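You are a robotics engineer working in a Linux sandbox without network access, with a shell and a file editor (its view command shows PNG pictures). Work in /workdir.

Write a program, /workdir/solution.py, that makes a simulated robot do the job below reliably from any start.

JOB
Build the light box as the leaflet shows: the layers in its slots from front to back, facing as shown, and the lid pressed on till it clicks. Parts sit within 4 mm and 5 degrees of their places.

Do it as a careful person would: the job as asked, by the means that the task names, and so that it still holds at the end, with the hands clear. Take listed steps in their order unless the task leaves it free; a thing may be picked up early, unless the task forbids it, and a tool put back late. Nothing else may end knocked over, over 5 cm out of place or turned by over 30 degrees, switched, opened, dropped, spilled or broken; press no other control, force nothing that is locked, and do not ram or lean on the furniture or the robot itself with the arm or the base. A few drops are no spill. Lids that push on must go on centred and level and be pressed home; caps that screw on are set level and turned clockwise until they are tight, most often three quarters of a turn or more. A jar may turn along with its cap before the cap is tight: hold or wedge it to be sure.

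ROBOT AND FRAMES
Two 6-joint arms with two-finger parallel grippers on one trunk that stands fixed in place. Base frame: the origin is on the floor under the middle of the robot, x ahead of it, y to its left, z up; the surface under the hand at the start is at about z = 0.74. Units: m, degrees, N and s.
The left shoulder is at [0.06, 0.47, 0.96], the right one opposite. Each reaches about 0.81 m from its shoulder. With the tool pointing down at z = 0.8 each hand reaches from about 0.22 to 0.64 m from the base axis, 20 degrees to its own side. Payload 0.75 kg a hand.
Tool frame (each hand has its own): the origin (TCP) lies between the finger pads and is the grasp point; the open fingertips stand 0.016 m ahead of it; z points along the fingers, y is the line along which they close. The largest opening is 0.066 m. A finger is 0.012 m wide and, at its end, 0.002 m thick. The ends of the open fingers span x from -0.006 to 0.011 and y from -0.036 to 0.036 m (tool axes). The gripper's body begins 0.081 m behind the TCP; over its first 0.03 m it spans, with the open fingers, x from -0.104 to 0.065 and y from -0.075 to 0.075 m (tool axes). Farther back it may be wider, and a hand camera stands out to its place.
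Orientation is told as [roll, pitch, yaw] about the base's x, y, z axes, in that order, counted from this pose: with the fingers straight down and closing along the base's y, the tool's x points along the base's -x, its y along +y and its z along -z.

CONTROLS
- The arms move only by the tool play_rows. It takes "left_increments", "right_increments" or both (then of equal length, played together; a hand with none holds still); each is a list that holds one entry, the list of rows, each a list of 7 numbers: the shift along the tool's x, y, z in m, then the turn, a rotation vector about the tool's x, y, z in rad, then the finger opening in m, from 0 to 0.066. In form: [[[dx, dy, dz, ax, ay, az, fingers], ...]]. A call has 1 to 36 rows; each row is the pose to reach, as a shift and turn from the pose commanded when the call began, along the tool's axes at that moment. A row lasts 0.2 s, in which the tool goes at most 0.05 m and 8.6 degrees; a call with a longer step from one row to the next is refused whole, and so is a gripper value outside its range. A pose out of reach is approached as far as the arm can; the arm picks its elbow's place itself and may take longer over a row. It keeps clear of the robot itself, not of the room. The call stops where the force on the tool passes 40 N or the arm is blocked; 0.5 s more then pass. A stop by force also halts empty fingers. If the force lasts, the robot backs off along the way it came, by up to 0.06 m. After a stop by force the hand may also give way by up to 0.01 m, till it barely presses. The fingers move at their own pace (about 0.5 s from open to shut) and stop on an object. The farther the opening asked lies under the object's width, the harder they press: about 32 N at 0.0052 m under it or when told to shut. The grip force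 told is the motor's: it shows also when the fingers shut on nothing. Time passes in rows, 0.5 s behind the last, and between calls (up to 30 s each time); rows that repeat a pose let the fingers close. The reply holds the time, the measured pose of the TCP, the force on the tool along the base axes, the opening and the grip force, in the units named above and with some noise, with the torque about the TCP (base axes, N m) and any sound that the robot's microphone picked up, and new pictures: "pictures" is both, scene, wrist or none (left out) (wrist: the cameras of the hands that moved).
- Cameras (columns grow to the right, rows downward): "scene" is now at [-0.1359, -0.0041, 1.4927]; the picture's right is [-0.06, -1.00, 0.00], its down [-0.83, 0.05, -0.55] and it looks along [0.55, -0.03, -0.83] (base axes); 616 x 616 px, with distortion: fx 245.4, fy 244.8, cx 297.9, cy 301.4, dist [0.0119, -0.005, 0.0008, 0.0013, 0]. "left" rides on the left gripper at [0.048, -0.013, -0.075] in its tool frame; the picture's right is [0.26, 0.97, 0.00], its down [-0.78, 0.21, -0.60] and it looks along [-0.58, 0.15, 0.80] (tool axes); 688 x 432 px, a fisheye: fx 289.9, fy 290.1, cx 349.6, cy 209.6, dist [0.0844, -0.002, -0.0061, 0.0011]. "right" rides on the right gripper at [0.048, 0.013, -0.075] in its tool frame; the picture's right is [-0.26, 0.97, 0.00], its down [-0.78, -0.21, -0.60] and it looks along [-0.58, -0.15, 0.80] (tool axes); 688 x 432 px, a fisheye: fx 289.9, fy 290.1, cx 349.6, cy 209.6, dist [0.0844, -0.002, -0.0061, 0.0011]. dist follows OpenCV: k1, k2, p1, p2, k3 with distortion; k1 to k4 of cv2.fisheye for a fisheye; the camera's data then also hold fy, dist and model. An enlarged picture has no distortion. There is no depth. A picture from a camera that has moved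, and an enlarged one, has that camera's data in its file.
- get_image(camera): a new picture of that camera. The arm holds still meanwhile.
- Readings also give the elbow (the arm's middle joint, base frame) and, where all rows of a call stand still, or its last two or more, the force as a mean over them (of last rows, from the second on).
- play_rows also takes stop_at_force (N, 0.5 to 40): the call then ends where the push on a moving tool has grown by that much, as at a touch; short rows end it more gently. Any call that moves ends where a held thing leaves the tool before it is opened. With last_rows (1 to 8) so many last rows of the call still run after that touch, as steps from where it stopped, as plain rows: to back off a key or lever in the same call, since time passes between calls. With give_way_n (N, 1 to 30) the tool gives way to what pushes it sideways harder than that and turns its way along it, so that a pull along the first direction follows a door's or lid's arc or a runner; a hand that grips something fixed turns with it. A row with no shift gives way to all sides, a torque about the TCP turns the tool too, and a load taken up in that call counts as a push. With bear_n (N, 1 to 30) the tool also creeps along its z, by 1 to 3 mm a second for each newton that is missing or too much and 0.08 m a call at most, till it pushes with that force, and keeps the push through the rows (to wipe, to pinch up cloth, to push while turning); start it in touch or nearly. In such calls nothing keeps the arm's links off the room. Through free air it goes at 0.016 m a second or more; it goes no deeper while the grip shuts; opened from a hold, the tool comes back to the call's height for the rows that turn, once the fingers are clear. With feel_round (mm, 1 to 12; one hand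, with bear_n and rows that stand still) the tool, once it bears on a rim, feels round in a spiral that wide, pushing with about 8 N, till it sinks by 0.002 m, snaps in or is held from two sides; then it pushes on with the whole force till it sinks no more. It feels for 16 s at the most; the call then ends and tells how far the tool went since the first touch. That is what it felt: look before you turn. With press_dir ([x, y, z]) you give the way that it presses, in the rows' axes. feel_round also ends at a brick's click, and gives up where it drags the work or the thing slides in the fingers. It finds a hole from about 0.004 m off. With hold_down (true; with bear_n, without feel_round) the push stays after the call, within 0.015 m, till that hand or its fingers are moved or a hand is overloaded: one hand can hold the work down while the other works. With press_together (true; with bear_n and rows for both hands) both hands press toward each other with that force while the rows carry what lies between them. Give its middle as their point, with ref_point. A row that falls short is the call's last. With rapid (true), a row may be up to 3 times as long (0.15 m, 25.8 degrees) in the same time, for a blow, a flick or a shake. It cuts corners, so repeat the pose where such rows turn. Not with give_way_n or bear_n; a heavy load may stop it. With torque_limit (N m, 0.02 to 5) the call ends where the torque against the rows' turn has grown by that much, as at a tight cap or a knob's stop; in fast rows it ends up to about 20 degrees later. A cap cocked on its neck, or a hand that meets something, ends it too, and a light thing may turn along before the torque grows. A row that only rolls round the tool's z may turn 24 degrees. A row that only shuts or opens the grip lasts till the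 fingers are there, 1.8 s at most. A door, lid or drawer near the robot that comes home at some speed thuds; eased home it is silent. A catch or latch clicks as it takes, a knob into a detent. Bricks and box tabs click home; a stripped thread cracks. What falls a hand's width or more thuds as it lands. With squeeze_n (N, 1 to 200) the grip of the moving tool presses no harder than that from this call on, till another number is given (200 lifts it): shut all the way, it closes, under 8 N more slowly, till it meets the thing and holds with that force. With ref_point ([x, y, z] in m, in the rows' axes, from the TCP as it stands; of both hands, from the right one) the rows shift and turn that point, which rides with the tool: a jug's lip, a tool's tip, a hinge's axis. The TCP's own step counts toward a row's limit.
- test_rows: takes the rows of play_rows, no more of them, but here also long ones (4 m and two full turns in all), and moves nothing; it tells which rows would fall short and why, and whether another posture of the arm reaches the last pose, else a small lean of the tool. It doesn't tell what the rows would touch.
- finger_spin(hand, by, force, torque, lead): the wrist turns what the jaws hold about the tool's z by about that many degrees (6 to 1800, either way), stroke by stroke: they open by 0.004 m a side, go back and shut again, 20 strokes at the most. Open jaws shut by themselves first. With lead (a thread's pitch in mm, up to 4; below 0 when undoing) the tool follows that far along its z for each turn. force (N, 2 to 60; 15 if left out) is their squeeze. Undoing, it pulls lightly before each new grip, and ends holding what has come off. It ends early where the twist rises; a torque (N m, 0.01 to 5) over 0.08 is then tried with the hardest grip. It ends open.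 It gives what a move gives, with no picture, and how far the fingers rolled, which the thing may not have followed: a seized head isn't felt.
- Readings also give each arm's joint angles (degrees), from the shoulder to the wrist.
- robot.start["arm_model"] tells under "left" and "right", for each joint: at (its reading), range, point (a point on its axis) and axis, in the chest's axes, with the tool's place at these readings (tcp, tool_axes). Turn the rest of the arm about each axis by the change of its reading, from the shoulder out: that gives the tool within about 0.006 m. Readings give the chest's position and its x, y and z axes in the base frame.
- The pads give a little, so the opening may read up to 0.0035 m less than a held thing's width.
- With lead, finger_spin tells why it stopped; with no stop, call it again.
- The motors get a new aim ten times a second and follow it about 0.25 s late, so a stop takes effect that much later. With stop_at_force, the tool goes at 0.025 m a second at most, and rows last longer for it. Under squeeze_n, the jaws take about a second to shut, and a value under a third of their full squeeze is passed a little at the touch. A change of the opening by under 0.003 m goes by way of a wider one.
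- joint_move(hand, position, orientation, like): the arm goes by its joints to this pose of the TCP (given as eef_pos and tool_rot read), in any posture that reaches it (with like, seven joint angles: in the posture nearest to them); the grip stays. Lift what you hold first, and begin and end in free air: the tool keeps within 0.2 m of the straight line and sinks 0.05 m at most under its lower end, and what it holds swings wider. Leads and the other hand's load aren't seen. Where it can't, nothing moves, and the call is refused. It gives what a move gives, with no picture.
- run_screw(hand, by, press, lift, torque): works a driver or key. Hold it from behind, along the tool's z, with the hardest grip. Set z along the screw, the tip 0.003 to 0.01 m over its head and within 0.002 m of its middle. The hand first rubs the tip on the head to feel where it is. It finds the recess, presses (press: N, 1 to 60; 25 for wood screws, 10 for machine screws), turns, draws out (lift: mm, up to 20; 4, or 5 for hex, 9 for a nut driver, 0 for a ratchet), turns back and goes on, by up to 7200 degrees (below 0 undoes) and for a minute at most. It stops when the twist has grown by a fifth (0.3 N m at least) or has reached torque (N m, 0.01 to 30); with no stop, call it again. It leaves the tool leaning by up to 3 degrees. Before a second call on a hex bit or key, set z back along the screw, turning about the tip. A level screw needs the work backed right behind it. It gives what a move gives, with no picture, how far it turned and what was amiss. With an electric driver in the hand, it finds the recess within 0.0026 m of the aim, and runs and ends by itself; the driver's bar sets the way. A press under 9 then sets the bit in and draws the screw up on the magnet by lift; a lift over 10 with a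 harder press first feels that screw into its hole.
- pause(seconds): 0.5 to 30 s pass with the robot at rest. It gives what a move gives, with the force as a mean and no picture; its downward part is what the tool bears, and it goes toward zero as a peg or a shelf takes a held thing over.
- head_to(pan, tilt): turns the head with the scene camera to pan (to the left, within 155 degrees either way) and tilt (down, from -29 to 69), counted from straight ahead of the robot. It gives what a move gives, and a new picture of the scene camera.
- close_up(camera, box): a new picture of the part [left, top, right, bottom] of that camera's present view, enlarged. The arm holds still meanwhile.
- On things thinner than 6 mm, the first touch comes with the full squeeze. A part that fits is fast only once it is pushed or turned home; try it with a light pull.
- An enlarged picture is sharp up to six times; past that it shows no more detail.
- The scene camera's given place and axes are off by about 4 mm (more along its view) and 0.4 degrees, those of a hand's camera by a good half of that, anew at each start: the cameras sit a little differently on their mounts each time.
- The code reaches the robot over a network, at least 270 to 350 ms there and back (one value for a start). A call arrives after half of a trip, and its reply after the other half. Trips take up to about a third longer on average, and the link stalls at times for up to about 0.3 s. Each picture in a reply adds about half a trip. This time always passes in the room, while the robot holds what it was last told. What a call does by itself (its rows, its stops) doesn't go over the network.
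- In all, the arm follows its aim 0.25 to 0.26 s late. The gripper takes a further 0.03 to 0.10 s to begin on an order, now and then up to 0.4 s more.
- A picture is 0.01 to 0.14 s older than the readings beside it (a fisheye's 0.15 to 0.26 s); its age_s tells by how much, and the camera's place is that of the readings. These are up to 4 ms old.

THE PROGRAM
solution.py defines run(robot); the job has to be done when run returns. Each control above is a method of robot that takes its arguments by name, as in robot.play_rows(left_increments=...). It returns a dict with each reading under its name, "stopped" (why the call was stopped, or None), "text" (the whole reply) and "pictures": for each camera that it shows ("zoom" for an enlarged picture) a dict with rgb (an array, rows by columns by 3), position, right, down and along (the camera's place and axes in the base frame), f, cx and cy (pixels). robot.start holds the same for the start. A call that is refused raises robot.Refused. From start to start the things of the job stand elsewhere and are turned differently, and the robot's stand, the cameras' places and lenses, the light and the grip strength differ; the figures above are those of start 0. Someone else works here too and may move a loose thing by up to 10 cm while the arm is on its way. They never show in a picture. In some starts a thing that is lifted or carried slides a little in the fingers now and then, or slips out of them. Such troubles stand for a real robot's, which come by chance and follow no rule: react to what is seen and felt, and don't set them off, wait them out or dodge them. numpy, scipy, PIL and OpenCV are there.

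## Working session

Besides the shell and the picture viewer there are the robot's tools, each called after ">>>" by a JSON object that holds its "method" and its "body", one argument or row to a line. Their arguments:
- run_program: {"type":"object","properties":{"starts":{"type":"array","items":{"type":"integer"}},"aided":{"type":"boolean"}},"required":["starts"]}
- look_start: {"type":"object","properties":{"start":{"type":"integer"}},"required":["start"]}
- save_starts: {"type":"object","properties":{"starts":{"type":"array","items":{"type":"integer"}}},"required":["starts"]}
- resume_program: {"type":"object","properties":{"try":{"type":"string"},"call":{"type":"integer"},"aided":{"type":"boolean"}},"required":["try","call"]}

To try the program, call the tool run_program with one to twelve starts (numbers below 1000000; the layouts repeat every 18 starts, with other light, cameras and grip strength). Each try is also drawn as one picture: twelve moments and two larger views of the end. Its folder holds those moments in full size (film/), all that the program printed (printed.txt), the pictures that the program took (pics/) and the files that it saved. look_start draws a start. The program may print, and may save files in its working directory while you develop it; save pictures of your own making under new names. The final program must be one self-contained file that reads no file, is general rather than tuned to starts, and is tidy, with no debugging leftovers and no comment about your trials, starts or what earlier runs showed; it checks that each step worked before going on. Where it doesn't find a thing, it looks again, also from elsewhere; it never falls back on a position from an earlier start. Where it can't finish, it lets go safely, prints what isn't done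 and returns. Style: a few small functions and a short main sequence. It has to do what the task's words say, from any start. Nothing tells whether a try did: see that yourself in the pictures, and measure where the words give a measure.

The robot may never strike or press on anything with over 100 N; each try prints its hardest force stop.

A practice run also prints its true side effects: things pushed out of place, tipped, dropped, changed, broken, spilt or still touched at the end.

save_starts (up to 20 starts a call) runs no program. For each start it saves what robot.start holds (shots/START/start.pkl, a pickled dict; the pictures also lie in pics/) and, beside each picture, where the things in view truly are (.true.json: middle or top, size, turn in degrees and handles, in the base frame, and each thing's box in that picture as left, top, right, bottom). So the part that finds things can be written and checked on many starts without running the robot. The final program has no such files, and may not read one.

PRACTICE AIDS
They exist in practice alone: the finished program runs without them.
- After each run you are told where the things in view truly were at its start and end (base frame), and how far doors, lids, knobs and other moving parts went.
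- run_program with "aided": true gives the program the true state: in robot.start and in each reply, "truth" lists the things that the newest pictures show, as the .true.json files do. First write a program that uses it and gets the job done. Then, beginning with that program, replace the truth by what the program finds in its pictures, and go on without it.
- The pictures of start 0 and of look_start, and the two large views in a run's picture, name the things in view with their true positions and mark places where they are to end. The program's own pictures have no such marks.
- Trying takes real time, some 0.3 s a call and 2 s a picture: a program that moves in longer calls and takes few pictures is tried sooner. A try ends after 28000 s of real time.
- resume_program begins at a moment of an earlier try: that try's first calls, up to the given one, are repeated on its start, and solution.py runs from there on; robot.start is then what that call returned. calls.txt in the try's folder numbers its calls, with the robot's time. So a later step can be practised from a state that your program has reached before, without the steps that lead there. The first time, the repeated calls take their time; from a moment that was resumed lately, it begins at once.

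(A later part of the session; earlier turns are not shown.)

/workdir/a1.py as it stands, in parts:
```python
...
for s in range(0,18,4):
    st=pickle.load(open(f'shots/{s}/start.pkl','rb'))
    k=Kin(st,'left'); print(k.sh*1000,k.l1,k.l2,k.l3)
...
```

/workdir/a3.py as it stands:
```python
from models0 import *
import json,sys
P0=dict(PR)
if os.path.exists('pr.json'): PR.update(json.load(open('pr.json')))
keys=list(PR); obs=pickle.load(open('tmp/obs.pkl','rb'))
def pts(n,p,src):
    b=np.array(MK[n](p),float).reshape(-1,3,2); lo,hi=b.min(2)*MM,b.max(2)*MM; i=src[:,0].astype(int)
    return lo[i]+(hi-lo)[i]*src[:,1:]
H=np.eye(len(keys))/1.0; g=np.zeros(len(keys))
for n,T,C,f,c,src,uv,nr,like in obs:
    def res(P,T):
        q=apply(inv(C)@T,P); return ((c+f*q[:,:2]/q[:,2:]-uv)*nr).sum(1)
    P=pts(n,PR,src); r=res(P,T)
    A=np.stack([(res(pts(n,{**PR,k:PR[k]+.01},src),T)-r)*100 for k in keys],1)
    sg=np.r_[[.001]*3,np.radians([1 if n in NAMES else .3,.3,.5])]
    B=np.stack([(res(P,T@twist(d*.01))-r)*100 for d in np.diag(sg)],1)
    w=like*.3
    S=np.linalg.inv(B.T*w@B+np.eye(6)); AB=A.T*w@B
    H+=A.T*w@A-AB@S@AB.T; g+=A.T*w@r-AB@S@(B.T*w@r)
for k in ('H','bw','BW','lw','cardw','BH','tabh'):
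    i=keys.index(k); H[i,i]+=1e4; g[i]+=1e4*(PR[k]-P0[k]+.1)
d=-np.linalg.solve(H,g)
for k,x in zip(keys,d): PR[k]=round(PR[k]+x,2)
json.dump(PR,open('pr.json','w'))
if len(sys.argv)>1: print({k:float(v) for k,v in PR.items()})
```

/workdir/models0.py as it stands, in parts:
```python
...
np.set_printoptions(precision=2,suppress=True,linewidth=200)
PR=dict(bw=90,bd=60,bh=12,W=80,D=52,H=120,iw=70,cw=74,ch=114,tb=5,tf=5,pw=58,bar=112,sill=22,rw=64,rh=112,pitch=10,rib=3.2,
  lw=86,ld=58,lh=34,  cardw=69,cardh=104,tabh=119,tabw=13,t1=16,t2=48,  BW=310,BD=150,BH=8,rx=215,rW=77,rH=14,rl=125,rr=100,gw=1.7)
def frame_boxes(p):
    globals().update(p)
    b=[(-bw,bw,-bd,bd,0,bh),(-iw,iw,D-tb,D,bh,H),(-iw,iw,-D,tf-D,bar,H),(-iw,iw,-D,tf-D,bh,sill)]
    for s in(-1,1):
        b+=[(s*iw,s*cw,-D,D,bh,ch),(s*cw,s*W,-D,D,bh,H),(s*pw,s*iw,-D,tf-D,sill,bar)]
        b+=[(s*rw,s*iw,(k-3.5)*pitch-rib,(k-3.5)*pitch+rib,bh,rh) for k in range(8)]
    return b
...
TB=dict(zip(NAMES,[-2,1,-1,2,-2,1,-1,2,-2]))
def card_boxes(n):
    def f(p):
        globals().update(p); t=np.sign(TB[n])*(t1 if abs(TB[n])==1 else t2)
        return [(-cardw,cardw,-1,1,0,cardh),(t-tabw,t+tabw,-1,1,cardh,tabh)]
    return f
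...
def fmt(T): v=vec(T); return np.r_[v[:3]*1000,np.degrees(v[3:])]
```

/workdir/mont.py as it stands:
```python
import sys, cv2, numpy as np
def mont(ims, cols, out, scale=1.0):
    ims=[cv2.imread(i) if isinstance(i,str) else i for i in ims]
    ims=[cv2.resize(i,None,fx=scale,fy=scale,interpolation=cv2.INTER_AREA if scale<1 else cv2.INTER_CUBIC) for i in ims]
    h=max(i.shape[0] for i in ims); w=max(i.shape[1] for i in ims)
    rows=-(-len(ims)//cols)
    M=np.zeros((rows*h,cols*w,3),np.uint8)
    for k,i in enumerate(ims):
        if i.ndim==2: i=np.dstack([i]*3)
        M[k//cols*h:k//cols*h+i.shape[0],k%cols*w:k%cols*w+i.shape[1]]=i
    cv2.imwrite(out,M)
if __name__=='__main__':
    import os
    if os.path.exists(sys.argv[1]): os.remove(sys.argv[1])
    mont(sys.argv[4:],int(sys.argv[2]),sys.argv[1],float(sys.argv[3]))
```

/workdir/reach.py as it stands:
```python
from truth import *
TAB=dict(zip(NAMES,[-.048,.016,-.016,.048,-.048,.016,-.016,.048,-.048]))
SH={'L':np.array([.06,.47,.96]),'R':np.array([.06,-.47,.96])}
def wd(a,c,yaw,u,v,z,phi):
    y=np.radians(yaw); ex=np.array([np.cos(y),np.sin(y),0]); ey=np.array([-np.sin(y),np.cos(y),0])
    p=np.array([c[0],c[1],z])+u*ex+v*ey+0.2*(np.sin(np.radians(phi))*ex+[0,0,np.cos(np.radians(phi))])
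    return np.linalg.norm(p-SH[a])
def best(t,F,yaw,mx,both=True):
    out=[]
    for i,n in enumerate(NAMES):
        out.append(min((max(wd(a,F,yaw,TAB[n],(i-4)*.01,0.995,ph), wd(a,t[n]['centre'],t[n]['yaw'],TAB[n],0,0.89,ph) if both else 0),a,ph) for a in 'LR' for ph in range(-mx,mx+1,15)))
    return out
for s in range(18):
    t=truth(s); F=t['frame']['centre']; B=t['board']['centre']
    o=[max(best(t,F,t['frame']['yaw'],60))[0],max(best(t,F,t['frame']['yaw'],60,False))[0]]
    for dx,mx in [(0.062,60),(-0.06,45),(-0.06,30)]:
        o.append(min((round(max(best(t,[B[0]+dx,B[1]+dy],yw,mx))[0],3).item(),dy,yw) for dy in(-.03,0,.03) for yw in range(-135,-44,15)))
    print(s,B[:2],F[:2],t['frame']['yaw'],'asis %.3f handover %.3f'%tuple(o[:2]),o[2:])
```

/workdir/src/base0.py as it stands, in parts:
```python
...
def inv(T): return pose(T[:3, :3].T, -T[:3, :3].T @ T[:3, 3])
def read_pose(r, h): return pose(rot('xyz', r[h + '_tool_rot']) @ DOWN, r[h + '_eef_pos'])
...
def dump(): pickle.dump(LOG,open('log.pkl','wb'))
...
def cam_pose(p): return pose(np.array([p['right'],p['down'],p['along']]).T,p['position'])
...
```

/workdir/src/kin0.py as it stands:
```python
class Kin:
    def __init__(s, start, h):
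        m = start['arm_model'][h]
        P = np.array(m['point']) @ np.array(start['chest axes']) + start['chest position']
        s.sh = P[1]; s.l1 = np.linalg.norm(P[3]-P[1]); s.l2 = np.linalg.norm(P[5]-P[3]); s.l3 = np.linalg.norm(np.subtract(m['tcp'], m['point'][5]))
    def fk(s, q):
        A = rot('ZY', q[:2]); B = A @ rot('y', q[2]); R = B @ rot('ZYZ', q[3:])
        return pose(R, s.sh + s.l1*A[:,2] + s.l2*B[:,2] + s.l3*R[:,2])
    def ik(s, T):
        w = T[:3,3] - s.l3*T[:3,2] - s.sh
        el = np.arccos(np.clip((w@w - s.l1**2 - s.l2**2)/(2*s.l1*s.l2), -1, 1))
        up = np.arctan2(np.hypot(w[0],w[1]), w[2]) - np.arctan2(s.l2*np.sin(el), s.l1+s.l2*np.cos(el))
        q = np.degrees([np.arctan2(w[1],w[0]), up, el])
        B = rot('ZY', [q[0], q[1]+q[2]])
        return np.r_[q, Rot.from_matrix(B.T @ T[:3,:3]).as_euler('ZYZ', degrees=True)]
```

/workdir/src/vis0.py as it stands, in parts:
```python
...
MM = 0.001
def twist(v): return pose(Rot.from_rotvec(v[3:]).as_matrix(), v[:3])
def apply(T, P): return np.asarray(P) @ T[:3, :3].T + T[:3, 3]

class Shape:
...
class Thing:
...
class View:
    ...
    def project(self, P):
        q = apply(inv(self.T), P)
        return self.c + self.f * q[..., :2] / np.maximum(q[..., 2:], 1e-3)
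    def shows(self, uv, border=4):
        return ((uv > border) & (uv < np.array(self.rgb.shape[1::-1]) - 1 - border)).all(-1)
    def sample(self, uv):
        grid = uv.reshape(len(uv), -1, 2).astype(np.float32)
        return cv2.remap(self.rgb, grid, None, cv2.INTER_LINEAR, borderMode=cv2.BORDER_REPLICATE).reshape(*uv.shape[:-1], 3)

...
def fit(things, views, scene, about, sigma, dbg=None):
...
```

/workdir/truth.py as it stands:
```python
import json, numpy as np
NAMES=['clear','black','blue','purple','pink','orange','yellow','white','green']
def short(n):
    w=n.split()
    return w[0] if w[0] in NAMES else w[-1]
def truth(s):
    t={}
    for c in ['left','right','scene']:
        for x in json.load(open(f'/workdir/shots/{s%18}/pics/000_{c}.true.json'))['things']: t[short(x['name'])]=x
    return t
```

View /workdir/tmp/m.png

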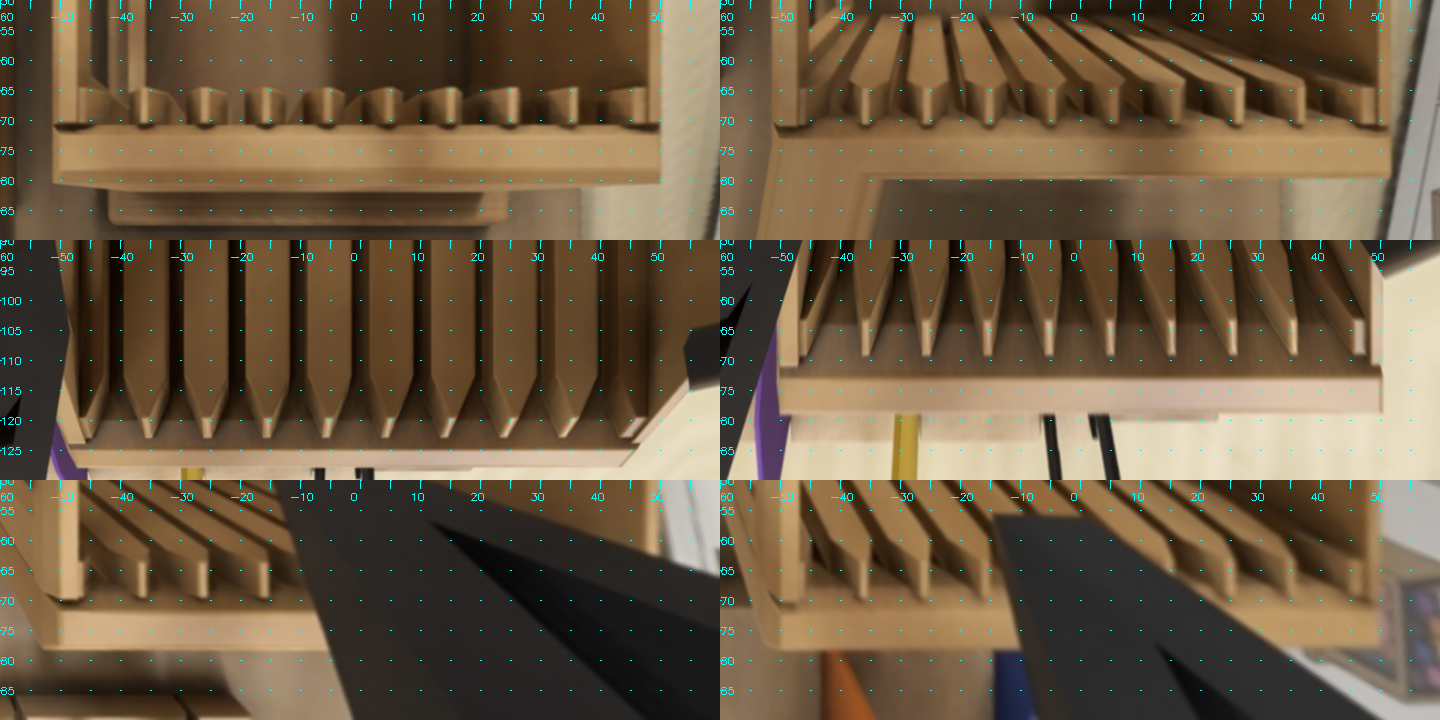

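```bash
cd /workdir; python3 - <<'E'
import json
s=open('models0.py').read()
s=s.replace("PR=dict(","PR=dict(Hs=119,Hf=119,Hb=119,Df=51.5,Db=51.5,r0=0,th=.9,wx=59,wz=92,")
s=s.replace("(-iw,iw,D-tb,D,bh,H),(-iw,iw,-D,tf-D,bar,H),(-iw,iw,-D,tf-D,bh,sill)","(-iw,iw,Db-tb,Db,bh,Hb),(-iw,iw,-Df,tf-Df,bar,Hf),(-iw,iw,-Df,tf-Df,bh,sill)")
s=s.replace("(s*cw,s*W,-D,D,bh,H),(s*pw,s*iw,-D,tf-D,sill,bar)]","(s*cw,s*W,-D,D,bh,Hs),(s*pw,s*iw,-Df,tf-Df,sill,bar)]\n        b+=[(s*rw,s*iw,(k-3.5)*pitch+r0-.5,(k-3.5)*pitch+r0+.5,H-2,H) for k in range(8)]")
s=s.replace("(k-3.5)*pitch-rib,(k-3.5)*pitch+rib","(k-3.5)*pitch+r0-rib,(k-3.5)*pitch+r0+rib")
s=s.replace("return [(-cardw,cardw,-1,1,0,cardh),(t-tabw,t+tabw,-1,1,cardh,tabh)]","""lo=dict(clear=10,black=65,blue=45,purple=55,pink=65).get(n)
        if lo: return [(-cardw,cardw,-th,th,0,lo),(-cardw,-wx,-th,th,lo,wz),(cardw,wx,-th,th,lo,wz),(-cardw,cardw,-th,th,wz,cardh),(t-tabw,t+tabw,-th,th,cardh,tabh)]
        return [(-cardw,cardw,-th,th,0,cardh),(t-tabw,t+tabw,-th,th,cardh,tabh)]""")
open('models0.py','w').write(s)
p=json.load(open('pr.json')); p.update(D=51.2,pitch=10.2,W=79.5,lh=32); json.dump(p,open('pr.json','w'))
E
for i in 1 2 3 4 5 6 7 8; do python3 a2.py; python3 a3.py; done; python3 a2.py; python3 a3.py v
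cat > a5.py <<'E'
from models0 import *
import json,glob
PR.update(json.load(open('pr.json')))
obs=pickle.load(open('tmp/obs.pkl','rb'))
cols={}
for f in sorted(glob.glob('runs/008*/log.pkl')):
  for tag,r in pickle.load(open(f,'rb')):
    if not tag or tag[0] not in('zoom','wrist'): continue
    v=View(r['pictures']['zoom'])
    for o in obs:
        if o[0] in NAMES and o[3]==v.f and np.allclose(o[4],v.c) and np.allclose(o[2][:3,3],v.T[:3,3],atol=.02):
            v.T=o[2]; uv=v.project(apply(o[1],[[TB[o[0]]*.02,0,.098]]))
            if v.shows(uv)[0] and v.f>200: cols.setdefault((o[0],tag[0]),[]).append(v.sample(uv)[0])
for k in sorted(cols): print(k,np.percentile(cols[k],[15,50,85],axis=0).astype(int).tolist())
L=pickle.load(open('runs/005_start1/log.pkl','rb'))
ims=[]
for tag,r in L[-2:]:
    ims.append(r['pictures']['zoom']['rgb'][...,::-1])
a=cv2.imread('runs/005_start1/pics/020_zoom.png')[140:270,410:620]
mont([cv2.resize(ims[1][240:560,220:460],None,fx=2,fy=2),cv2.resize(a,None,fx=3,fy=3)],2,'tmp/m.png')
E
python3 a5.py
```

```text
{'Hs': 119.3, 'Hf': 119.38, 'Hb': 119.89, 'Df': 51.42, 'Db': 50.54, 'r0': 0.19, 'th': 0.68, 'wx': 57.83, 'wz': 91.89, 'bw': 89.9, 'bd': 59.36, 'bh': 13.2, 'W': 79.44, 'D': 52.29, 'H': 119.9, 'iw': 70.04, 'cw': 72.37, 'ch': 114.66, 'tb': 2.08, 'tf': 4.49, 'pw': 59.94, 'bar': 107.47, 'sill': 22.02, 'rw': 64.1, 'rh': 113.05, 'pitch': 10.29, 'rib': 3.66, 'lw': 85.9, 'ld': 57.5, 'lh': 30.78, 'cardw': 68.9, 'cardh': 101.95, 'tabh': 118.9, 'tabw': 11.91, 't1': 14.92, 't2': 44.85, 'BW': 309.9, 'BD': 149.46, 'BH': 7.9, 'rx': 215.05, 'rW': 75.09, 'rH': 14.18, 'rl': 118.63, 'rr': 93.84, 'gw': 2.2}
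('black', 'wrist') [[30, 27, 25], [32, 32, 33], [38, 40, 36]]
('black', 'zoom') [[30, 28, 26], [34, 31, 31], [36, 35, 36]]
('blue', 'wrist') [[36, 46, 85], [38, 47, 88], [44, 57, 107]]
('blue', 'zoom') [[37, 49, 90], [39, 51, 97], [43, 57, 112]]
('clear', 'wrist') [[127, 114, 74], [129, 124, 112], [156, 154, 127]]
('clear', 'zoom') [[122, 111, 70], [124, 114, 74], [139, 130, 89]]
('green', 'wrist') [[83, 98, 85], [83, 98, 85], [83, 98, 85]]
('green', 'zoom') [[35, 71, 40], [38, 73, 43], [43, 84, 52]]
('orange', 'wrist') [[132, 75, 29], [143, 79, 36], [165, 99, 49]]
('orange', 'zoom') [[154, 85, 32], [157, 87, 34], [176, 100, 43]]
('pink', 'wrist') [[109, 52, 66], [113, 55, 70], [134, 67, 86]]
('pink', 'zoom') [[142, 69, 90], [146, 71, 96], [161, 81, 114]]
('purple', 'wrist') [[82, 53, 97], [86, 56, 111], [95, 65, 141]]
('purple', 'zoom') [[64, 40, 84], [75, 48, 102], [83, 54, 120]]
('white', 'wrist') [[136, 126, 117], [139, 132, 126], [140, 139, 137]]
('white', 'zoom') [[135, 132, 120], [148, 146, 138], [163, 164, 163]]
('yellow', 'wrist') [[143, 114, 41], [156, 127, 49], [163, 140, 70]]
('yellow', 'zoom') [[141, 115, 36], [153, 124, 41], [165, 138, 49]]
```

View /workdir/tmp/m.png

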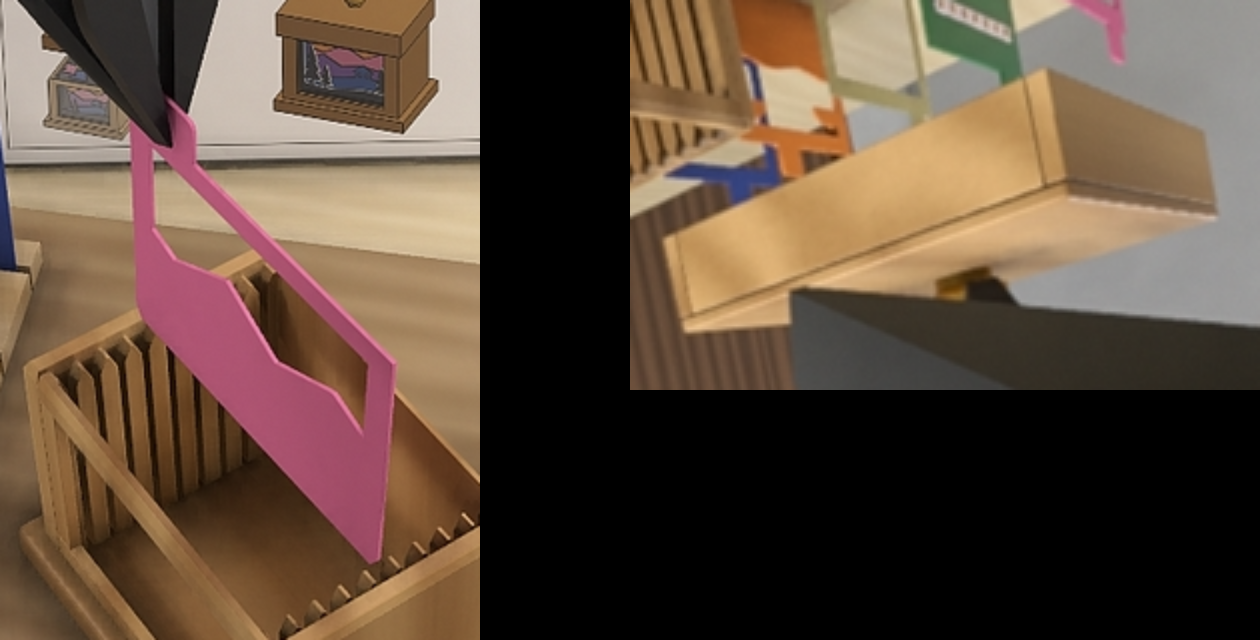

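```bash
cd /workdir; cat > a6.py <<'E'
from models0 import *
from scipy.optimize import least_squares
F=400;C=np.array([400,200])
def undist(p):
    K=np.array([[p['f'],0,p['cx']],[0,p['fy'],p['cy']],[0,0,1]]); K2=np.array([[F,0,C[0]],[0,F,C[1]],[0,0,1.]])
    m=cv2.fisheye.initUndistortRectifyMap(K,np.array(p['dist']),np.eye(3),K2,(801,520),cv2.CV_32FC1)
    return cv2.remap(p['rgb'],*m,cv2.INTER_LINEAR)
ims=[];Ms=[]
for s in range(18):
    st=pickle.load(open(f'shots/{s}/start.pkl','rb'))
    for h in('left','right'):
        i=undist(st['pictures'][h]); ims.append(i if h=='left' else i[:,::-1])
    Ms.append(inv(read_pose(st,'left'))@cam_pose(st['pictures']['left']))
M=np.mean(Ms,0); print(M*1000)
pickle.dump((ims,M),open('tmp/fing.pkl','wb'))
med=np.median(ims,0).astype(np.uint8)[...,::-1]
med=(255*(med/255.)**.6).astype(np.uint8)
for x in range(0,801,50):
    cv2.putText(med,str(x),(x-10,12),0,.35,(255,0,0))
    for y in range(0,520,50): cv2.circle(med,(x,y),1,(255,255,0),-1); cv2.putText(med,str(y),(0,y+4),0,.35,(255,0,0))
cv2.imwrite('tmp/m.png',med)
E
python3 a6.py
```

```text
[[ 255.75 -775.76 -576.83   47.72]
 [ 966.73  205.19  152.73  -12.69]
 [  -0.11 -596.71  802.45  -75.6 ]
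 [   0.      0.      0.   1000.  ]]
```

View /workdir/tmp/m.png

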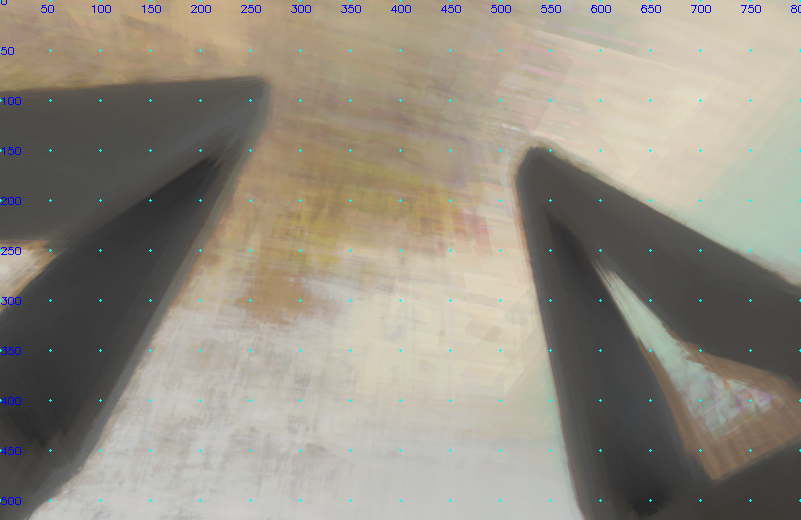

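```bash
cd /workdir; cat > a7.py <<'E'
from models0 import *
from scipy.optimize import least_squares
ims,M=pickle.load(open('tmp/fing.pkl','rb'))
def mkview(i): return View(dict(rgb=i,f=400,cx=400,cy=200,position=M[:3,3],right=M[:3,0],down=M[:3,1],along=M[:3,2]))
vs=[mkview(np.ascontiguousarray(i)) for i in ims]; v=vs[0]
def segs(x,s):
    A=[x[0],x[1],-15];B=[x[2],2,16];B2=[x[3],0,16];C=[x[4],0,16];C2=[x[5],0,16];D=[x[6],0,-35]
    return (np.array([[A,B],[B2,C],[C2,D]])+[0,33,0])*[1,s,1]*MM
def dist(seg,uv,T=np.eye(4)):
    a,b=v.project(apply(T,seg)); d=(b-a)/np.linalg.norm(b-a); return (uv-a)@[d[1],-d[0]]
pk={-1:[[(0,90),(260,77)],[(267,80),(268,113)],[(268,113),(90,450)]],1:[[(800,290),(540,146)],[(530,147),(516,175)],[(516,175),(575,480)]]}
r=least_squares(lambda x:np.concatenate([dist(g,np.array(u)) for s in pk for g,u in zip(segs(x,s),pk[s])]),[10,20,5,5,-5,-5,-10]); x=r.x; print(x,r.fun)
for it in range(3):
    sh=Shape([(0,50,0,50,0,50)]); E=[];ID=[]
    for s in(-1,1):
        for k,(a,b) in enumerate(segs(x,s)):
            n=[20,5,30][k]; o=np.array([[1,0,1],[0,-s,1],[-1,-s,0]][k],float)
            for f in np.linspace(.15,.85,n): E.append([a+f*(b-a),(b-a)/np.linalg.norm(b-a),M[:3,3]-a+o*.001,a-M[:3,3]+o*.001]); ID.append((s,k))
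    sh.edges=np.array(E); ID=np.array(ID); O=[];X=[]
    for w in vs:
        d=[]; Mv,q,n=fit([Thing('f',sh,np.eye(4),(30,30,30))],[w],[],M,[3,3,3,.2,.2,.2],d); X.append(np.r_[fmt(inv(M)@Mv@M),q]); ok=d[0][5]>.2; O.append((ID[d[0][2]][ok],d[0][3][ok]))
    X=np.array(X)
    def res(p):
        out=[]
        for (i,uv),t in zip(O,p[7:].reshape(-1,6)):
            T=M@twist(np.r_[t[:3]*MM,np.radians(t[3:])])@inv(M); out.append(t/[2,2,2,.2,.2,.2]*2)
            for s in(-1,1):
                for k,g in enumerate(segs(p,s)): out.append(dist(g,uv[(i==(s,k)).all(1)],T))
        return np.concatenate(out)
    r=least_squares(res,np.r_[x,X[:,:6].ravel()],max_nfev=6); x=r.x[:7]; print(x,r.fun.std(),X.mean(0),X.std(0),X[:,6].min())
print(np.abs(X).max(0))
E
python3 a7.py
```

```text
[ 10.85  28.12   8.18  57.45 -54.58  -1.45  -9.92] [ -0.     0.2   -5.24  -1.76  -2.76 -19.76  -0.     0.21  -0.01   0.49  -0.38 -14.04]
[ 14.77  13.94   8.12  68.27 -53.    -1.36 -10.33] 0.7210208146797139 [-0.71 -0.48  0.09 -0.14 -0.02 -0.32  0.54] [1.37 1.55 2.44 0.06 0.07 0.15 0.06] 0.36563854966285364
[  15.5    11.3     8.09 -183.62 -202.39   -1.08  -10.95] 0.6990921148156142 [-0.97 -0.44  0.28 -0.05  0.08 -0.07  0.66] [1.3  1.47 2.37 0.04 0.04 0.11 0.04] 0.5850842889669068
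[   15.48    11.64     8.17 -1293.44 -1268.32    -0.95   -11.27] 0.635168812116938 [-0.95 -0.34  0.08 -0.02  0.08  0.01  0.69] [1.26 1.42 2.38 0.06 0.07 0.12 0.03] 0.6211190404160808
[3.07 3.17 6.15 0.18 0.25 0.3  0.77]
```

```bash
cd /workdir; python3 - <<'E'
s=open('a7.py').read()
s=s.replace("A=[x[0],x[1],-15];B=[x[2],2,16];B2=[x[3],0,16];C=[x[4],0,16];C2=[x[5],0,16];D=[x[6],0,-35]","A=[x[0],x[1],-15];B=[x[2],x[3],16];C2=[x[5],x[4],16];D=[x[6],x[7],-35]")
s=s.replace("[[A,B],[B2,C],[C2,D]]","[[A,B],[C2,D]]").replace("[20,5,30][k]; o=np.array([[1,0,1],[0,-s,1],[-1,-s,0]]","[30,30][k]; o=np.array([[1,0,1],[-1,-s,0]]")
i=s.index("r=least_squares(lambda x"); j=s.index("for it in range")
s=s[:i]+"x=np.array([15.5,11.6,8.2,2,0,-1,-11.2,0])\n"+s[j:]
s=s.replace("p[7:]","p[8:]").replace("r.x[:7]","r.x[:8]").replace("np.linspace(.15,.85,n)","np.linspace(.05,.95,n)")
open('a7.py','w').write(s)
E
python3 a7.py
```

```text
[ 15.11  12.92   8.71   0.19  -0.83   0.53 -12.25   0.51] 0.5023552295581124 [-0.88 -0.24  0.14 -0.02  0.08  0.04  0.77] [1.23 1.38 2.39 0.06 0.05 0.13 0.03] 0.6912664561312378
[ 15.12  12.88   8.71   0.19  -1.27   1.24 -13.53   1.35] 0.5019349088458941 [-0.83 -0.17 -0.28 -0.03  0.02 -0.    0.79] [1.23 1.42 2.36 0.04 0.04 0.12 0.03] 0.7261628629589357
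[ 15.19  12.65   8.75   0.02  -1.87   2.21 -14.97   2.33] 0.4770128976138017 [-0.89 -0.18 -0.38 -0.06  0.05  0.    0.82] [1.24 1.43 2.43 0.05 0.04 0.12 0.03] 0.749351276166895
[3.19 2.94 5.38 0.19 0.12 0.32 0.89]
```

```bash
cd /workdir; mkdir -p old; mv src/e?.py a?.py reach.py old/; cat > src/p1_models.py <<'E'
"""Builds the sunset light box.

The lid is set aside and the frame is drawn to the front of the board, where both arms reach it.
The layers are slid into their slots in the leaflet's order, then the lid is pressed on.
Things are located by fitting their edges in the pictures; the same fit corrects the hands' poses.

Lengths are in mm and angles in degrees. A thing's own axes, seen from its front: x to the right,
y to the back, z up from its foot.
"""
import itertools

import cv2
import numpy as np
from scipy.ndimage import gaussian_filter1d, maximum_filter1d
from scipy.optimize import linear_sum_assignment
from scipy.spatial.transform import Rotation

# The leaflet's layers from front to back: colour, middle of the tab, lower rim of the window.
LAYERS = {
    "clear pane": ((126, 116, 76), -45, 10),
    "black layer": ((33, 31, 31), 15, 65),
    "blue layer": ((39, 51, 97), -15, 45),
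    "purple layer": ((76, 49, 104), 45, 55),
    "pink layer": ((142, 69, 92), -45, 65),
    "orange layer": ((157, 87, 35), 15, None),
    "yellow layer": ((153, 124, 43), -15, None),
    "white diffuser": ((148, 146, 140), 45, None),
    "green lamp panel": ((38, 75, 45), -45, None),
}
SLOT_PITCH, FRAME_FLOOR, FRAME_TOP = 10.25, 14, 120
LAYER_HEIGHT, LID_TOP, LID_SEAT = 119, 31, 108
RACKS = {-215: (-100, -50, 0, 50, 100), 215: (-75, -25, 25, 75)}
BOARD_THICKNESS = 8


class Trouble(Exception):
    """A step did not work."""


# ---------------------------------------------------------------- poses

def pose(R, p):
    T = np.eye(4)
    T[:3, :3], T[:3, 3] = R, p
    return T


def shift(x=0, y=0, z=0):
    return pose(np.eye(3), (x, y, z))


def turn(axes, angles):
    return pose(Rotation.from_euler(axes, angles, degrees=True).as_matrix(), 0)


def twist(v):
    return pose(Rotation.from_rotvec(v[3:], degrees=True).as_matrix(), v[:3])


def inv(T):
    return pose(T[:3, :3].T, -T[:3, :3].T @ T[:3, 3])


def gap(A, B):
    """Shift and rotation vector from pose A to pose B, in A's axes."""
    D = inv(A) @ B
    return np.r_[D[:3, 3], Rotation.from_matrix(D[:3, :3]).as_rotvec(degrees=True)]


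def apply(T, points):
    return np.asarray(points) @ T[:3, :3].T + T[:3, 3]


def between(A, B, step, angle=4.5):
    """Evenly spaced poses that lead from A to B."""
    v = gap(A, B)
    count = int(max(np.linalg.norm(v[:3]) / step, np.linalg.norm(v[3:]) / angle)) + 1
    return [A @ twist(v * (k + 1) / count) for k in range(count)]


def grasp(x, y, z, yaw, tilt):
    """Tool pose with the pads' ends at a point, leaning by tilt in the upright plane of yaw."""
    return shift(x, y, z) @ turn("ZY", (yaw, 180 - tilt)) @ shift(-3, 0, -8)


class Body:
    """Something with a pose T, which may ride on another body."""

    def __init__(self, parent=None, offset=np.eye(4)):
        self.parent, self.offset = parent, offset

    @property
    def T(self):
        return self.offset if self.parent is None else self.parent.T @ self.offset

    @T.setter
    def T(self, T):
        self.offset = twist(gap(np.eye(4) if self.parent is None else self.parent.T, T))

    def attach(self, parent):
        T = self.T
        self.parent = parent
        self.T = T


# ---------------------------------------------------------------- shapes

class Thing(Body):
    """A union of boxes (x0, x1, y0, y1, z0, z1), with sample points along its outer edges."""

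    def __init__(self, name, boxes, colour=None):
        super().__init__()
        self.name, self.colour = name, colour
        self.reshape(boxes)

    def reshape(self, boxes):
        boxes = np.reshape(boxes, (-1, 3, 2))
        self.low, self.high = boxes.min(2), boxes.max(2)
        rows = []
        for low, size in zip(self.low, self.high - self.low):
            for axis, a, b in itertools.product(np.flatnonzero(size > 5), (0, 1), (0, 1)):
                along, u, v = np.roll(np.eye(3), -axis, 0)
                count = int(1.7 * size[axis] ** 0.5) - 2
                rows += [(low + size * (along * (k + 0.7) / (count + 0.4) + u * a + v * b),
                          along, u * (2 * a - 1), v * (2 * b - 1)) for k in range(count)]
        p, _, u, v = np.swapaxes(rows, 0, 1)
        buried = [self.contains(p + 0.3 * side) for side in (u + v, u - v, v - u)]
        self.edges = np.array(rows)[~np.any(buried, 0)]

    def contains(self, points, margin=0):
        points = points[:, None]
        return ((points > self.low - margin) & (points < self.high + margin)).all(2).any(1)

    def hides(self, points, eye):
        back = inv(self.T)
        points = apply(back, points)[:, None]
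        ray = apply(back, eye) - points + 1e-6
        a, b = (self.low - points) / ray, (self.high - points) / ray
        near, far = np.minimum(a, b).max(2), np.maximum(a, b).min(2)
        return ((near < far) & (far > 0) & (far < 1)).any(1)


def frame_boxes():
    boxes = [(-89.8, 89.8, -59.5, 59.5, 0, 13.5), (-70, 70, 48.3, 51.5, 13.5, 119.6),
             (-70, 70, -51.5, -47, 107.6, 119.6), (-70, 70, -51.5, -47, 13.5, 22)]
    for s in (-1, 1):
        boxes += [(70 * s, 72.7 * s, -51.5, 51.5, 13.5, 114), (72.7 * s, 79.6 * s, -51.5, 51.5, 13.5, 119.6),
                  (60 * s, 70 * s, -51.5, -47, 22, 107.6)]
        for y in (np.arange(8) - 3.5) * SLOT_PITCH:
            boxes += [(64 * s, 70 * s, y - 3.7, y + 3.7, 13.5, 113), (64 * s, 70 * s, y - 0.5, y + 0.5, 118, 120)]
    return boxes


def layer_boxes(tab, sill):
    if sill is None:
        parts = [(-69, 69, 0, 102)]
    else:
        parts = [(-69, 69, 0, sill), (-69, -58, sill, 92), (58, 69, sill, 92), (-69, 69, 92, 102)]
    return [(x0, x1, -0.8, 0.8, z0, z1) for x0, x1, z0, z1 in parts + [(tab - 12, tab + 12, 102, LAYER_HEIGHT)]]


def lid_boxes():
    return [(-85.8, 85.8, -57.7, 57.7, 0, LID_TOP)]


def board_boxes():
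    boxes = [(-310, 310, -149.6, 149.6, -BOARD_THICKNESS, 0)]
    for x, grooves in RACKS.items():
        cuts = [grooves[0] - 18.8] + [y + side for y in grooves for side in (-2.2, 2.2)] + [grooves[-1] + 18.8]
        boxes += [(x - 75, x + 75, y0, y1, 0, 14) for y0, y1 in zip(cuts[::2], cuts[1::2])]
    return boxes


def hand_boxes(opening):
    boxes = [(-25, 30, -75, 75, -120, -81), (-120, -25, -25, 25, -150, -81), (30, 65, -30, 30, -110, -81),
             (-30, 30, -30, 30, -200, -120)]
    for s in (-1, 1):
        y = s * opening / 2
        boxes += [(-5, 12, y, y + 8 * s, 0, 17), (-9, 16, y, y + 16 * s, -20, 0),
                  (-14, 20, y, y + 30 * s, -40, -20), (-18, 22, y, y + 42 * s, -81, -40)]
    return boxes


def finger_outline(hand, opening, eye):
    """The two straight edges of each finger that the hand's camera at eye sees against the room."""
    fingers, rows = Thing("fingers", hand_boxes(opening), (30, 30, 30)), []
    lines = [((15.1, 12.9, -15), (8.7, 0.2, 16), (1, 0, 1)), ((0.5, -0.8, 16), (-12.3, 0.5, -35), (-1, -1, 0))]
    for side, line in itertools.product((-1, 1), lines):
        a, b, out = np.multiply(line, (1, side, 1))
        for p in np.linspace(a, b, 34)[2:-2] + (0, side * opening / 2, 0):
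            rows.append((p, (b - a) / np.linalg.norm(b - a), out + eye - p, out + p - eye))
    fingers.parent, fingers.edges = hand, np.array(rows)
    return fingers


class Layer(Thing):
    def __init__(self, name):
        colour, self.tab, sill = LAYERS[name]
        super().__init__(name, layer_boxes(self.tab, sill), colour)
        if sill and sill > 10:
            self.edges = self.edges[np.abs(self.edges[:, 0, 2] - sill) > 0.1]
        self.seat = shift(0, (list(LAYERS).index(name) - 4) * SLOT_PITCH, FRAME_FLOOR)


E
cat > src/p2_vision.py <<'E'
# ---------------------------------------------------------------- vision

class View(Body):
    """An enlarged (undistorted) picture, posed like the camera that took it."""

    def __init__(self, picture, camera):
        super().__init__(camera)
        self.f, self.centre = picture["f"], np.array([picture["cx"], picture["cy"]])
        self.rgb = cv2.GaussianBlur(np.float32(picture["rgb"]), (0, 0), 0.7)

    def project(self, points):
        q = apply(inv(self.T), points)
        return self.centre + self.f * q[..., :2] / np.maximum(q[..., 2:], 1)

    def shows(self, points):
        uv = self.project(points)
        return ((uv > 4) & (uv < np.array(self.rgb.shape[1::-1]) - 5)).all(-1)

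    def sample(self, uv):
        grid = np.float32(uv).reshape(len(uv), -1, 2)
        colours = cv2.remap(self.rgb, grid, None, cv2.INTER_LINEAR, borderMode=cv2.BORDER_REPLICATE)
        return colours.reshape(*uv.shape[:-1], 3)


def unlike(rgb, colour):
    """Distance between colours that makes little of brightness."""
    d = np.log(np.add(rgb, 12.0) / np.add(colour, 12.0))
    return np.linalg.norm(d - 0.85 * d.mean(-1, keepdims=True), axis=-1)


def seen_edges(thing, view, scene):
    """The thing's edge points in view, with their outward normals in the picture."""
    T, eye = thing.T, view.T[:3, 3]
    p, along, u, v = np.swapaxes(thing.edges @ T[:3, :3].T, 0, 1)
    p = p + T[:3, 3]
    ray = (eye - p) / np.linalg.norm(eye - p, axis=1, keepdims=True)
    a, b = (ray * u).sum(1) > 0, (ray * v).sum(1) > 0
    keep = (a | b if thing.colour is None else a ^ b) & (np.abs((ray * along).sum(1)) < 0.97) & view.shows(p)
    for other in scene:
        lifted = p + 0.5 * (u + v) + (0, 0, other is not thing)
        keep[keep] = ~other.hides(lifted[keep], eye)
    p, along, out = p[keep], along[keep], (u + v)[keep]
    normal = (view.project(p + 0.1 * along) - view.project(p))[:, ::-1] * (1, -1)
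    inward = ((view.project(p + 0.1 * out) - view.project(p)) * normal).sum(1) < 0
    return p, normal * (np.where(inward, -1, 1) / np.linalg.norm(normal, axis=1))[:, None]


def edge_profiles(view, uv, normal, reach, colour):
    """Places and strengths of the picture's edges along each normal."""
    steps = np.arange(-reach - 3, reach + 4)
    line = uv[:, None] + normal[:, None] * steps[:, None]
    band = np.mean([view.sample(line + normal[:, None, ::-1] * (k, -k)) for k in (-3, -1.5, 0, 1.5, 3)], 0)
    slope = np.linalg.norm(band[:, 3:-1] - band[:, 1:-3], axis=2)
    before, here, after = slope[:, :-2], slope[:, 1:-1], slope[:, 2:]
    contrast = (here / (np.linalg.norm(band[:, 3:-3], axis=2) + 40) / 0.05) ** 2
    strength = contrast / (1 + contrast) * ((here > before) & (here >= after))
    if colour is not None:
        d = unlike(band, colour)
        inside, outside = d[:, :-6], d[:, 6:]
        strength *= np.where(inside < outside, 1, 0.1) * np.exp(-np.maximum(inside - 0.3, 0) ** 2 / 0.15)
    place = steps[3:-3] + np.clip(0.5 * (after - before) / np.maximum(2 * here - before - after, 1e-6), -0.5, 0.5)
    return place, strength


def best_match(J, place, strength, blur):
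    """The unit-variance x for which the pixel shifts J x put most points on edges; and how well each sits."""
    random = np.random.default_rng(0)
    reach, some = place.shape[1] // 2, random.permutation(len(J))[:500]
    table = gaussian_filter1d(maximum_filter1d(strength[some], int(blur) | 1, 1), 0.7 * blur, 1)
    x = 1.2 * random.normal(size=(4000, 6))
    cells = np.clip(x @ J[some].T + reach + 0.5, 0, 2 * reach).astype(int)
    votes = table[np.arange(len(some)), cells].sum(1)
    x = np.vstack([np.zeros(6), x[np.argsort(-votes)[:min(reach, 30)]]])
    top = np.argsort(-strength, 1)[:, :min(3 + reach // 6, 10)]
    place, strength = np.take_along_axis(place, top, 1), np.take_along_axis(strength, top, 1)
    for rows, widths in ((some, np.geomspace(blur, 1.5, 14)), (slice(None), (1.5, 1.2, 1, 1, 1))):
        for width in widths:
            miss = np.float32(place[rows] - (x @ J[rows].T)[..., None])
            match = strength[rows] * np.exp(miss ** 2 * np.float32(-0.5 / width ** 2))
            miss, match = np.take_along_axis(miss, match.argmax(2)[..., None], 2)[..., 0], match.max(2)
            trust = 0.3 * match / width ** 2
            H = (J[rows].T * trust[:, None]) @ J[rows] + np.eye(6)
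            x = x + np.linalg.solve(H, ((trust * miss) @ J[rows] - x)[..., None])[..., 0]
        best = np.argmax(match.sum(1) - 0.5 * (x ** 2).sum(1))
        x, match = x[[best]], match[best]
    return x[0], match


def fit(things, views, scene, about, spread):
    """The common motion that lays the things' edges on the pictures', and the share that then matches.

    spread is the expected error of their pose: three shifts and three turns in the axes of about.
    """
    seen = [(t, v, *seen_edges(t, v, scene)) for t in things for v in views]
    seen = [entry for entry in seen if len(entry[2])]
    if sum(len(entry[2]) for entry in seen) < 10:
        return np.eye(4), 0.0
    nudges = [about @ twist(d / 100) @ inv(about) for d in np.diag(spread)]
    J = 100 * np.vstack([np.stack([((v.project(apply(N, p)) - v.project(p)) * normal).sum(1) for N in nudges], 1)
                         for _, v, p, normal in seen])
    size = np.percentile(np.linalg.norm(J, axis=1), 65)
    reach = int(np.clip(3.5 * size, 6, 90))
    profiles = [edge_profiles(v, v.project(p), normal, reach, t.colour) for t, v, p, normal in seen]
    x, match = best_match(J, *map(np.vstack, zip(*profiles)), max(2.0, 0.3 * size))
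    return about @ twist(x * spread) @ inv(about), float(match.mean())


def track(thing, views, scene, spread, about=np.eye(4)):
    """Corrects a thing's pose from pictures; about is in the thing's axes."""
    for scale in (1, 0.4):
        motion, quality = fit([thing], views, scene, thing.T @ about, np.multiply(spread, scale))
        thing.T = motion @ thing.T
    return quality


def orient(carrier, view, things, scene, about, spread):
    """Corrects the pose of what carries a camera from the known things in its picture."""
    for scale in (1, 0.3):
        motion, quality = fit(things, [view], scene, about, np.multiply(spread, scale))
        carrier.T = inv(motion) @ carrier.T
    return quality


def edge_maps(view, blur):
    """For twelve directions, how much nearer each pixel is to such an edge than to others."""
    dx, dy = (cv2.Sobel(view.rgb, cv2.CV_32F, *order) / 4 for order in ((1, 0), (0, 1)))
    slope = np.sqrt((dx ** 2 + dy ** 2).sum(2)) / (np.linalg.norm(view.rgb, axis=2) + 40)
    angle = 0.5 * np.arctan2(2 * (dx * dy).sum(2), (dx ** 2 - dy ** 2).sum(2))
    strength = slope ** 2 / (slope ** 2 + 0.07 ** 2)
    disc = cv2.getStructuringElement(cv2.MORPH_ELLIPSE, (int(blur) | 1,) * 2)
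    maps = np.array([cv2.GaussianBlur(cv2.dilate(cv2.blur(strength * np.cos(angle - k * np.pi / 12) ** 24, (3, 3)), disc),
                                      (0, 0), blur / 2) for k in range(12)])
    return maps - 0.7 * maps.mean(0)


def search(thing, view, scene, poses, offsets, spread):
    """Tries a thing in all poses at all offsets and leaves it where it fits the picture best."""
    maps = edge_maps(view, 6 * view.f / np.linalg.norm(gap(view.T, poses[0])[:3]))
    guesses = []
    for thing.T in poses:
        p, normal = seen_edges(thing, view, [thing])
        if len(p):
            p, normal = p[::len(p) // 150 + 1], normal[::len(p) // 150 + 1]
            direction = np.round(np.arctan2(normal[:, 1], normal[:, 0]) * 12 / np.pi).astype(int) % 12
            uv = np.clip(view.project(p + offsets[:, None]) + 0.5, 0, np.array(maps.shape[:0:-1]) - 1).astype(int)
            votes = maps[direction, uv[..., 1], uv[..., 0]].mean(1)
            guesses.append((votes.max(), shift(*offsets[votes.argmax()]) @ thing.T))
    results = [(0.0, poses[0])]
    for _, thing.T in sorted(guesses, key=lambda guess: -guess[0])[:8]:
        results.append((track(thing, [view], scene, spread), thing.T))
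    quality, thing.T = max(results, key=lambda result: result[0])
    note("search", thing.name, [round(r[0], 2) for r in results], thing=thing)  # dev
    return quality


def grid(T, half_x, half_y, step=6):
    """Offsets that cover a rectangle in the xy plane of a pose."""
    cells = itertools.product(np.arange(-half_x, half_x + 1, step), np.arange(-half_y, half_y + 1, step), [0])
    return np.array(list(cells)) @ T[:3, :3].T


E
cat > src/p3_arm.py <<'E'
# ---------------------------------------------------------------- arms

class Arm:
    """One arm. Poses are true ones: the readings corrected by what the hand's camera last saw."""

    FRICTION = np.array([0.25, 0.65, 0.45, 0.15, 0.1, 0.3])
    LIMITS = np.array([(-160, 160), (-60, 75), (0, 135), (-150, 150), (22, 118), (-165, 165)])

    def __init__(self, robot, name):
        self.robot, self.name, self.side = robot, name, -1 if name == "left" else 1
        model = robot.start["arm_model"][name]
        chest = pose(np.transpose(robot.start["chest axes"]), robot.start["chest position"])
        points = 1000 * apply(chest, [model["point"][k] for k in (1, 3, 5)] + [model["tcp"]])
        self.shoulder, self.links = points[0], np.linalg.norm(np.diff(points, axis=0), axis=1)
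        self.reading, self.hand = Body(), Thing("hand", hand_boxes(66))
        self.hand.parent, self.opening, self.held = self.reading, 66, None
        self.sag, self.way, self.aim, self.aim_known = np.zeros(6), np.zeros(6), None, False
        self.read(robot.start)
        self.camera = Body(self.hand, inv(self.hand.T) @ camera_pose(robot.start["pictures"][name]))

    def read(self, reply):
        self.reply, self.width = reply, 1000 * reply[self.name + "_gripper_width"]
        position = np.multiply(reply[self.name + "_eef_pos"], 1000)
        self.reading.T = shift(*position) @ turn("xyz", reply[self.name + "_tool_rot"]) @ turn("y", 180)

    def forward(self, q):
        upper, fore, tool = (shift(z=length) for length in self.links)
        return shift(*self.shoulder) @ turn("ZY", q[:2]) @ upper @ turn("y", q[2]) @ fore @ turn("ZYZ", q[3:]) @ tool

    def joints(self, T):
        upper, fore, tool = self.links
        w = apply(T, (0, 0, -tool)) - self.shoulder
        elbow = np.arccos(np.clip((w @ w - upper ** 2 - fore ** 2) / (2 * upper * fore), -1, 0.99))
        lift = np.arctan2(np.hypot(*w[:2]), w[2]) - np.arctan2(fore * np.sin(elbow), upper + fore * np.cos(elbow))
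        q = np.degrees([np.arctan2(w[1], w[0]), lift, elbow])
        wrist = inv(turn("ZY", (q[0], q[1] + q[2]))) @ T
        return np.r_[q, Rotation.from_matrix(wrist[:3, :3]).as_euler("ZYZ", degrees=True)]

    def strain(self, T):
        """0 for a tool pose in easy reach, 1 at the limit, more beyond it."""
        stretch = np.linalg.norm(apply(T, (0, 0, -self.links[2])) - self.shoulder)
        if stretch > 600:
            return (stretch - 530) / 60
        q = self.joints(T)
        spare = np.minimum(q - self.LIMITS[:, 0], self.LIMITS[:, 1] - q).min()
        return max(0, (stretch - 530) / 60, 1 - spare / 12)

    def jump(self, T):
        """Goes to a pose in free air by the joints, after which the commanded pose is known."""
        angles = Rotation.from_matrix((T @ turn("y", 180))[:3, :3]).as_euler("xyz", degrees=True)
        self.read(self.robot.joint_move(hand=self.name, position=(T[:3, 3] / 1000).tolist(),
                                        orientation=angles.tolist(), like=self.reply[self.name + "_joint angles"]))
        self.aim, self.aim_known = T, True
        self.sag = self.joints(T) - self.joints(self.reading.T) - self.way * self.FRICTION

    def play(self, aims, **options):
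        """Sends commanded poses as rows."""
        aims = [T for A, B in zip([self.aim] + aims, aims) for T in between(A, B, 45, 8)]
        for first in range(0, len(aims), 36):
            steps = [gap(self.aim, T) for T in aims[first:first + 36]]
            rows = [np.r_[v[:3] / 1000, np.radians(v[3:]), self.opening / 1000].tolist() for v in steps]
            lead = inv(self.reading.T) @ self.aim
            self.read(self.robot.play_rows(**{self.name + "_increments": [rows]}, **options))
            self.aim = self.aim @ twist(steps[-1])
            if self.reply["stopped"] or options:
                self.aim, self.aim_known = self.reading.T @ lead, False
            if self.reply["stopped"] and not options:
                raise Trouble(f"the {self.name} arm was stopped: {self.reply['stopped']}")

    def follow(self, path, free=True):
        """Runs through joint angles, commanding each joint ahead by its sag and friction."""
        start = last = self.joints(self.reading.T)
        aims = []
        for q in path:
            self.way = np.clip(self.way + (q - last) / 0.15, -1, 1)
            aims.append(self.forward(q + self.sag + self.way * self.FRICTION))
            last = q
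        self.play(aims)
        now = self.joints(self.reading.T)
        lead = last + self.way * self.FRICTION - now
        note_move(self, start, last, now)  # dev
        self.way = np.where(np.abs(now - start) > 0.4, self.way, np.clip(lead / self.FRICTION, -1, 1))
        self.sag += (0.7 if free else 0.2) * np.clip(lead - self.way * self.FRICTION, -1.5, 1.5)

    def move(self, *goals, step=25, free=True):
        """Takes the tool along straight lines."""
        path = [T for A, B in zip((self.hand.T,) + goals, goals) for T in between(A, B, step)]
        self.follow([self.joints(T @ inv(self.hand.offset)) for T in path], free)

    def swing(self, goal):
        """Takes the tool to a pose by turning all joints evenly."""
        a, b = self.joints(self.reading.T), self.joints(goal @ inv(self.hand.offset))
        self.follow(np.linspace(a, b, int(np.abs((b - a) / (3, 3, 4, 6, 6, 6)).max()) + 2)[1:])

    def carry(self, *goals, **how):
        """Takes the held thing to poses."""
        self.move(*(T @ inv(self.held.offset) for T in goals), **how)

    def settle(self, body, goal, points, tolerance, tries=8):
        """Nudges the hand or what it holds till its points lie within tolerance of their goal."""
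        for attempt in range(tries + 1):
            error = np.abs(apply(inv(goal) @ body.T, points) - points).max(0)
            if (error < tolerance).all() or attempt == tries:
                note("settle", attempt, error)  # dev
                return (error < tolerance).all()
            self.move(goal @ inv(body.T) @ self.hand.T, step=3)

    def fingers(self, opening):
        self.opening = opening
        self.play([self.aim] * 2)
        self.hand.reshape(hand_boxes(self.width))


def camera_pose(picture):
    axes = np.transpose([picture["right"], picture["down"], picture["along"]])
    return pose(Rotation.from_matrix(axes).as_matrix(), np.multiply(picture["position"], 1000))


E
cat > src/p4_bench.py <<'E'
# ---------------------------------------------------------------- the bench and what is on it

STANDING = (4, 4, 0.7, 0.25, 0.25, 2.5)
IN_GROOVE = (3, 1, 0.5, 2, 0.2, 0.6)
IN_FINGERS = (3, 1.5, 3, 1.5, 3, 1.5)
FOUND = 0.42


class Bench:
    """The robot and all that it knows about the things in front of it."""

    def __init__(self, robot):
        self.robot, self.head, self.lens = robot, Body(), None
        self.arms = [Arm(robot, "left"), Arm(robot, "right")]
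        self.board, self.frame = Thing("board", board_boxes()), Thing("frame", frame_boxes())
        self.lid, self.layers = Thing("lid", lid_boxes()), [Layer(name) for name in LAYERS]
        self.things = [self.board, self.frame, self.lid] + self.layers
        self.scene = self.things + [arm.hand for arm in self.arms]

    def turn_head(self, pan, tilt):
        self.lens = self.robot.head_to(pan=pan, tilt=tilt)["pictures"]["scene"]
        self.head.T = camera_pose(self.lens)

    def head_view(self, point, radius):
        """An enlarged picture of a ball about a point."""
        x, y, depth = apply(inv(self.head.T), point)
        size = np.array(self.lens["rgb"].shape[1::-1])
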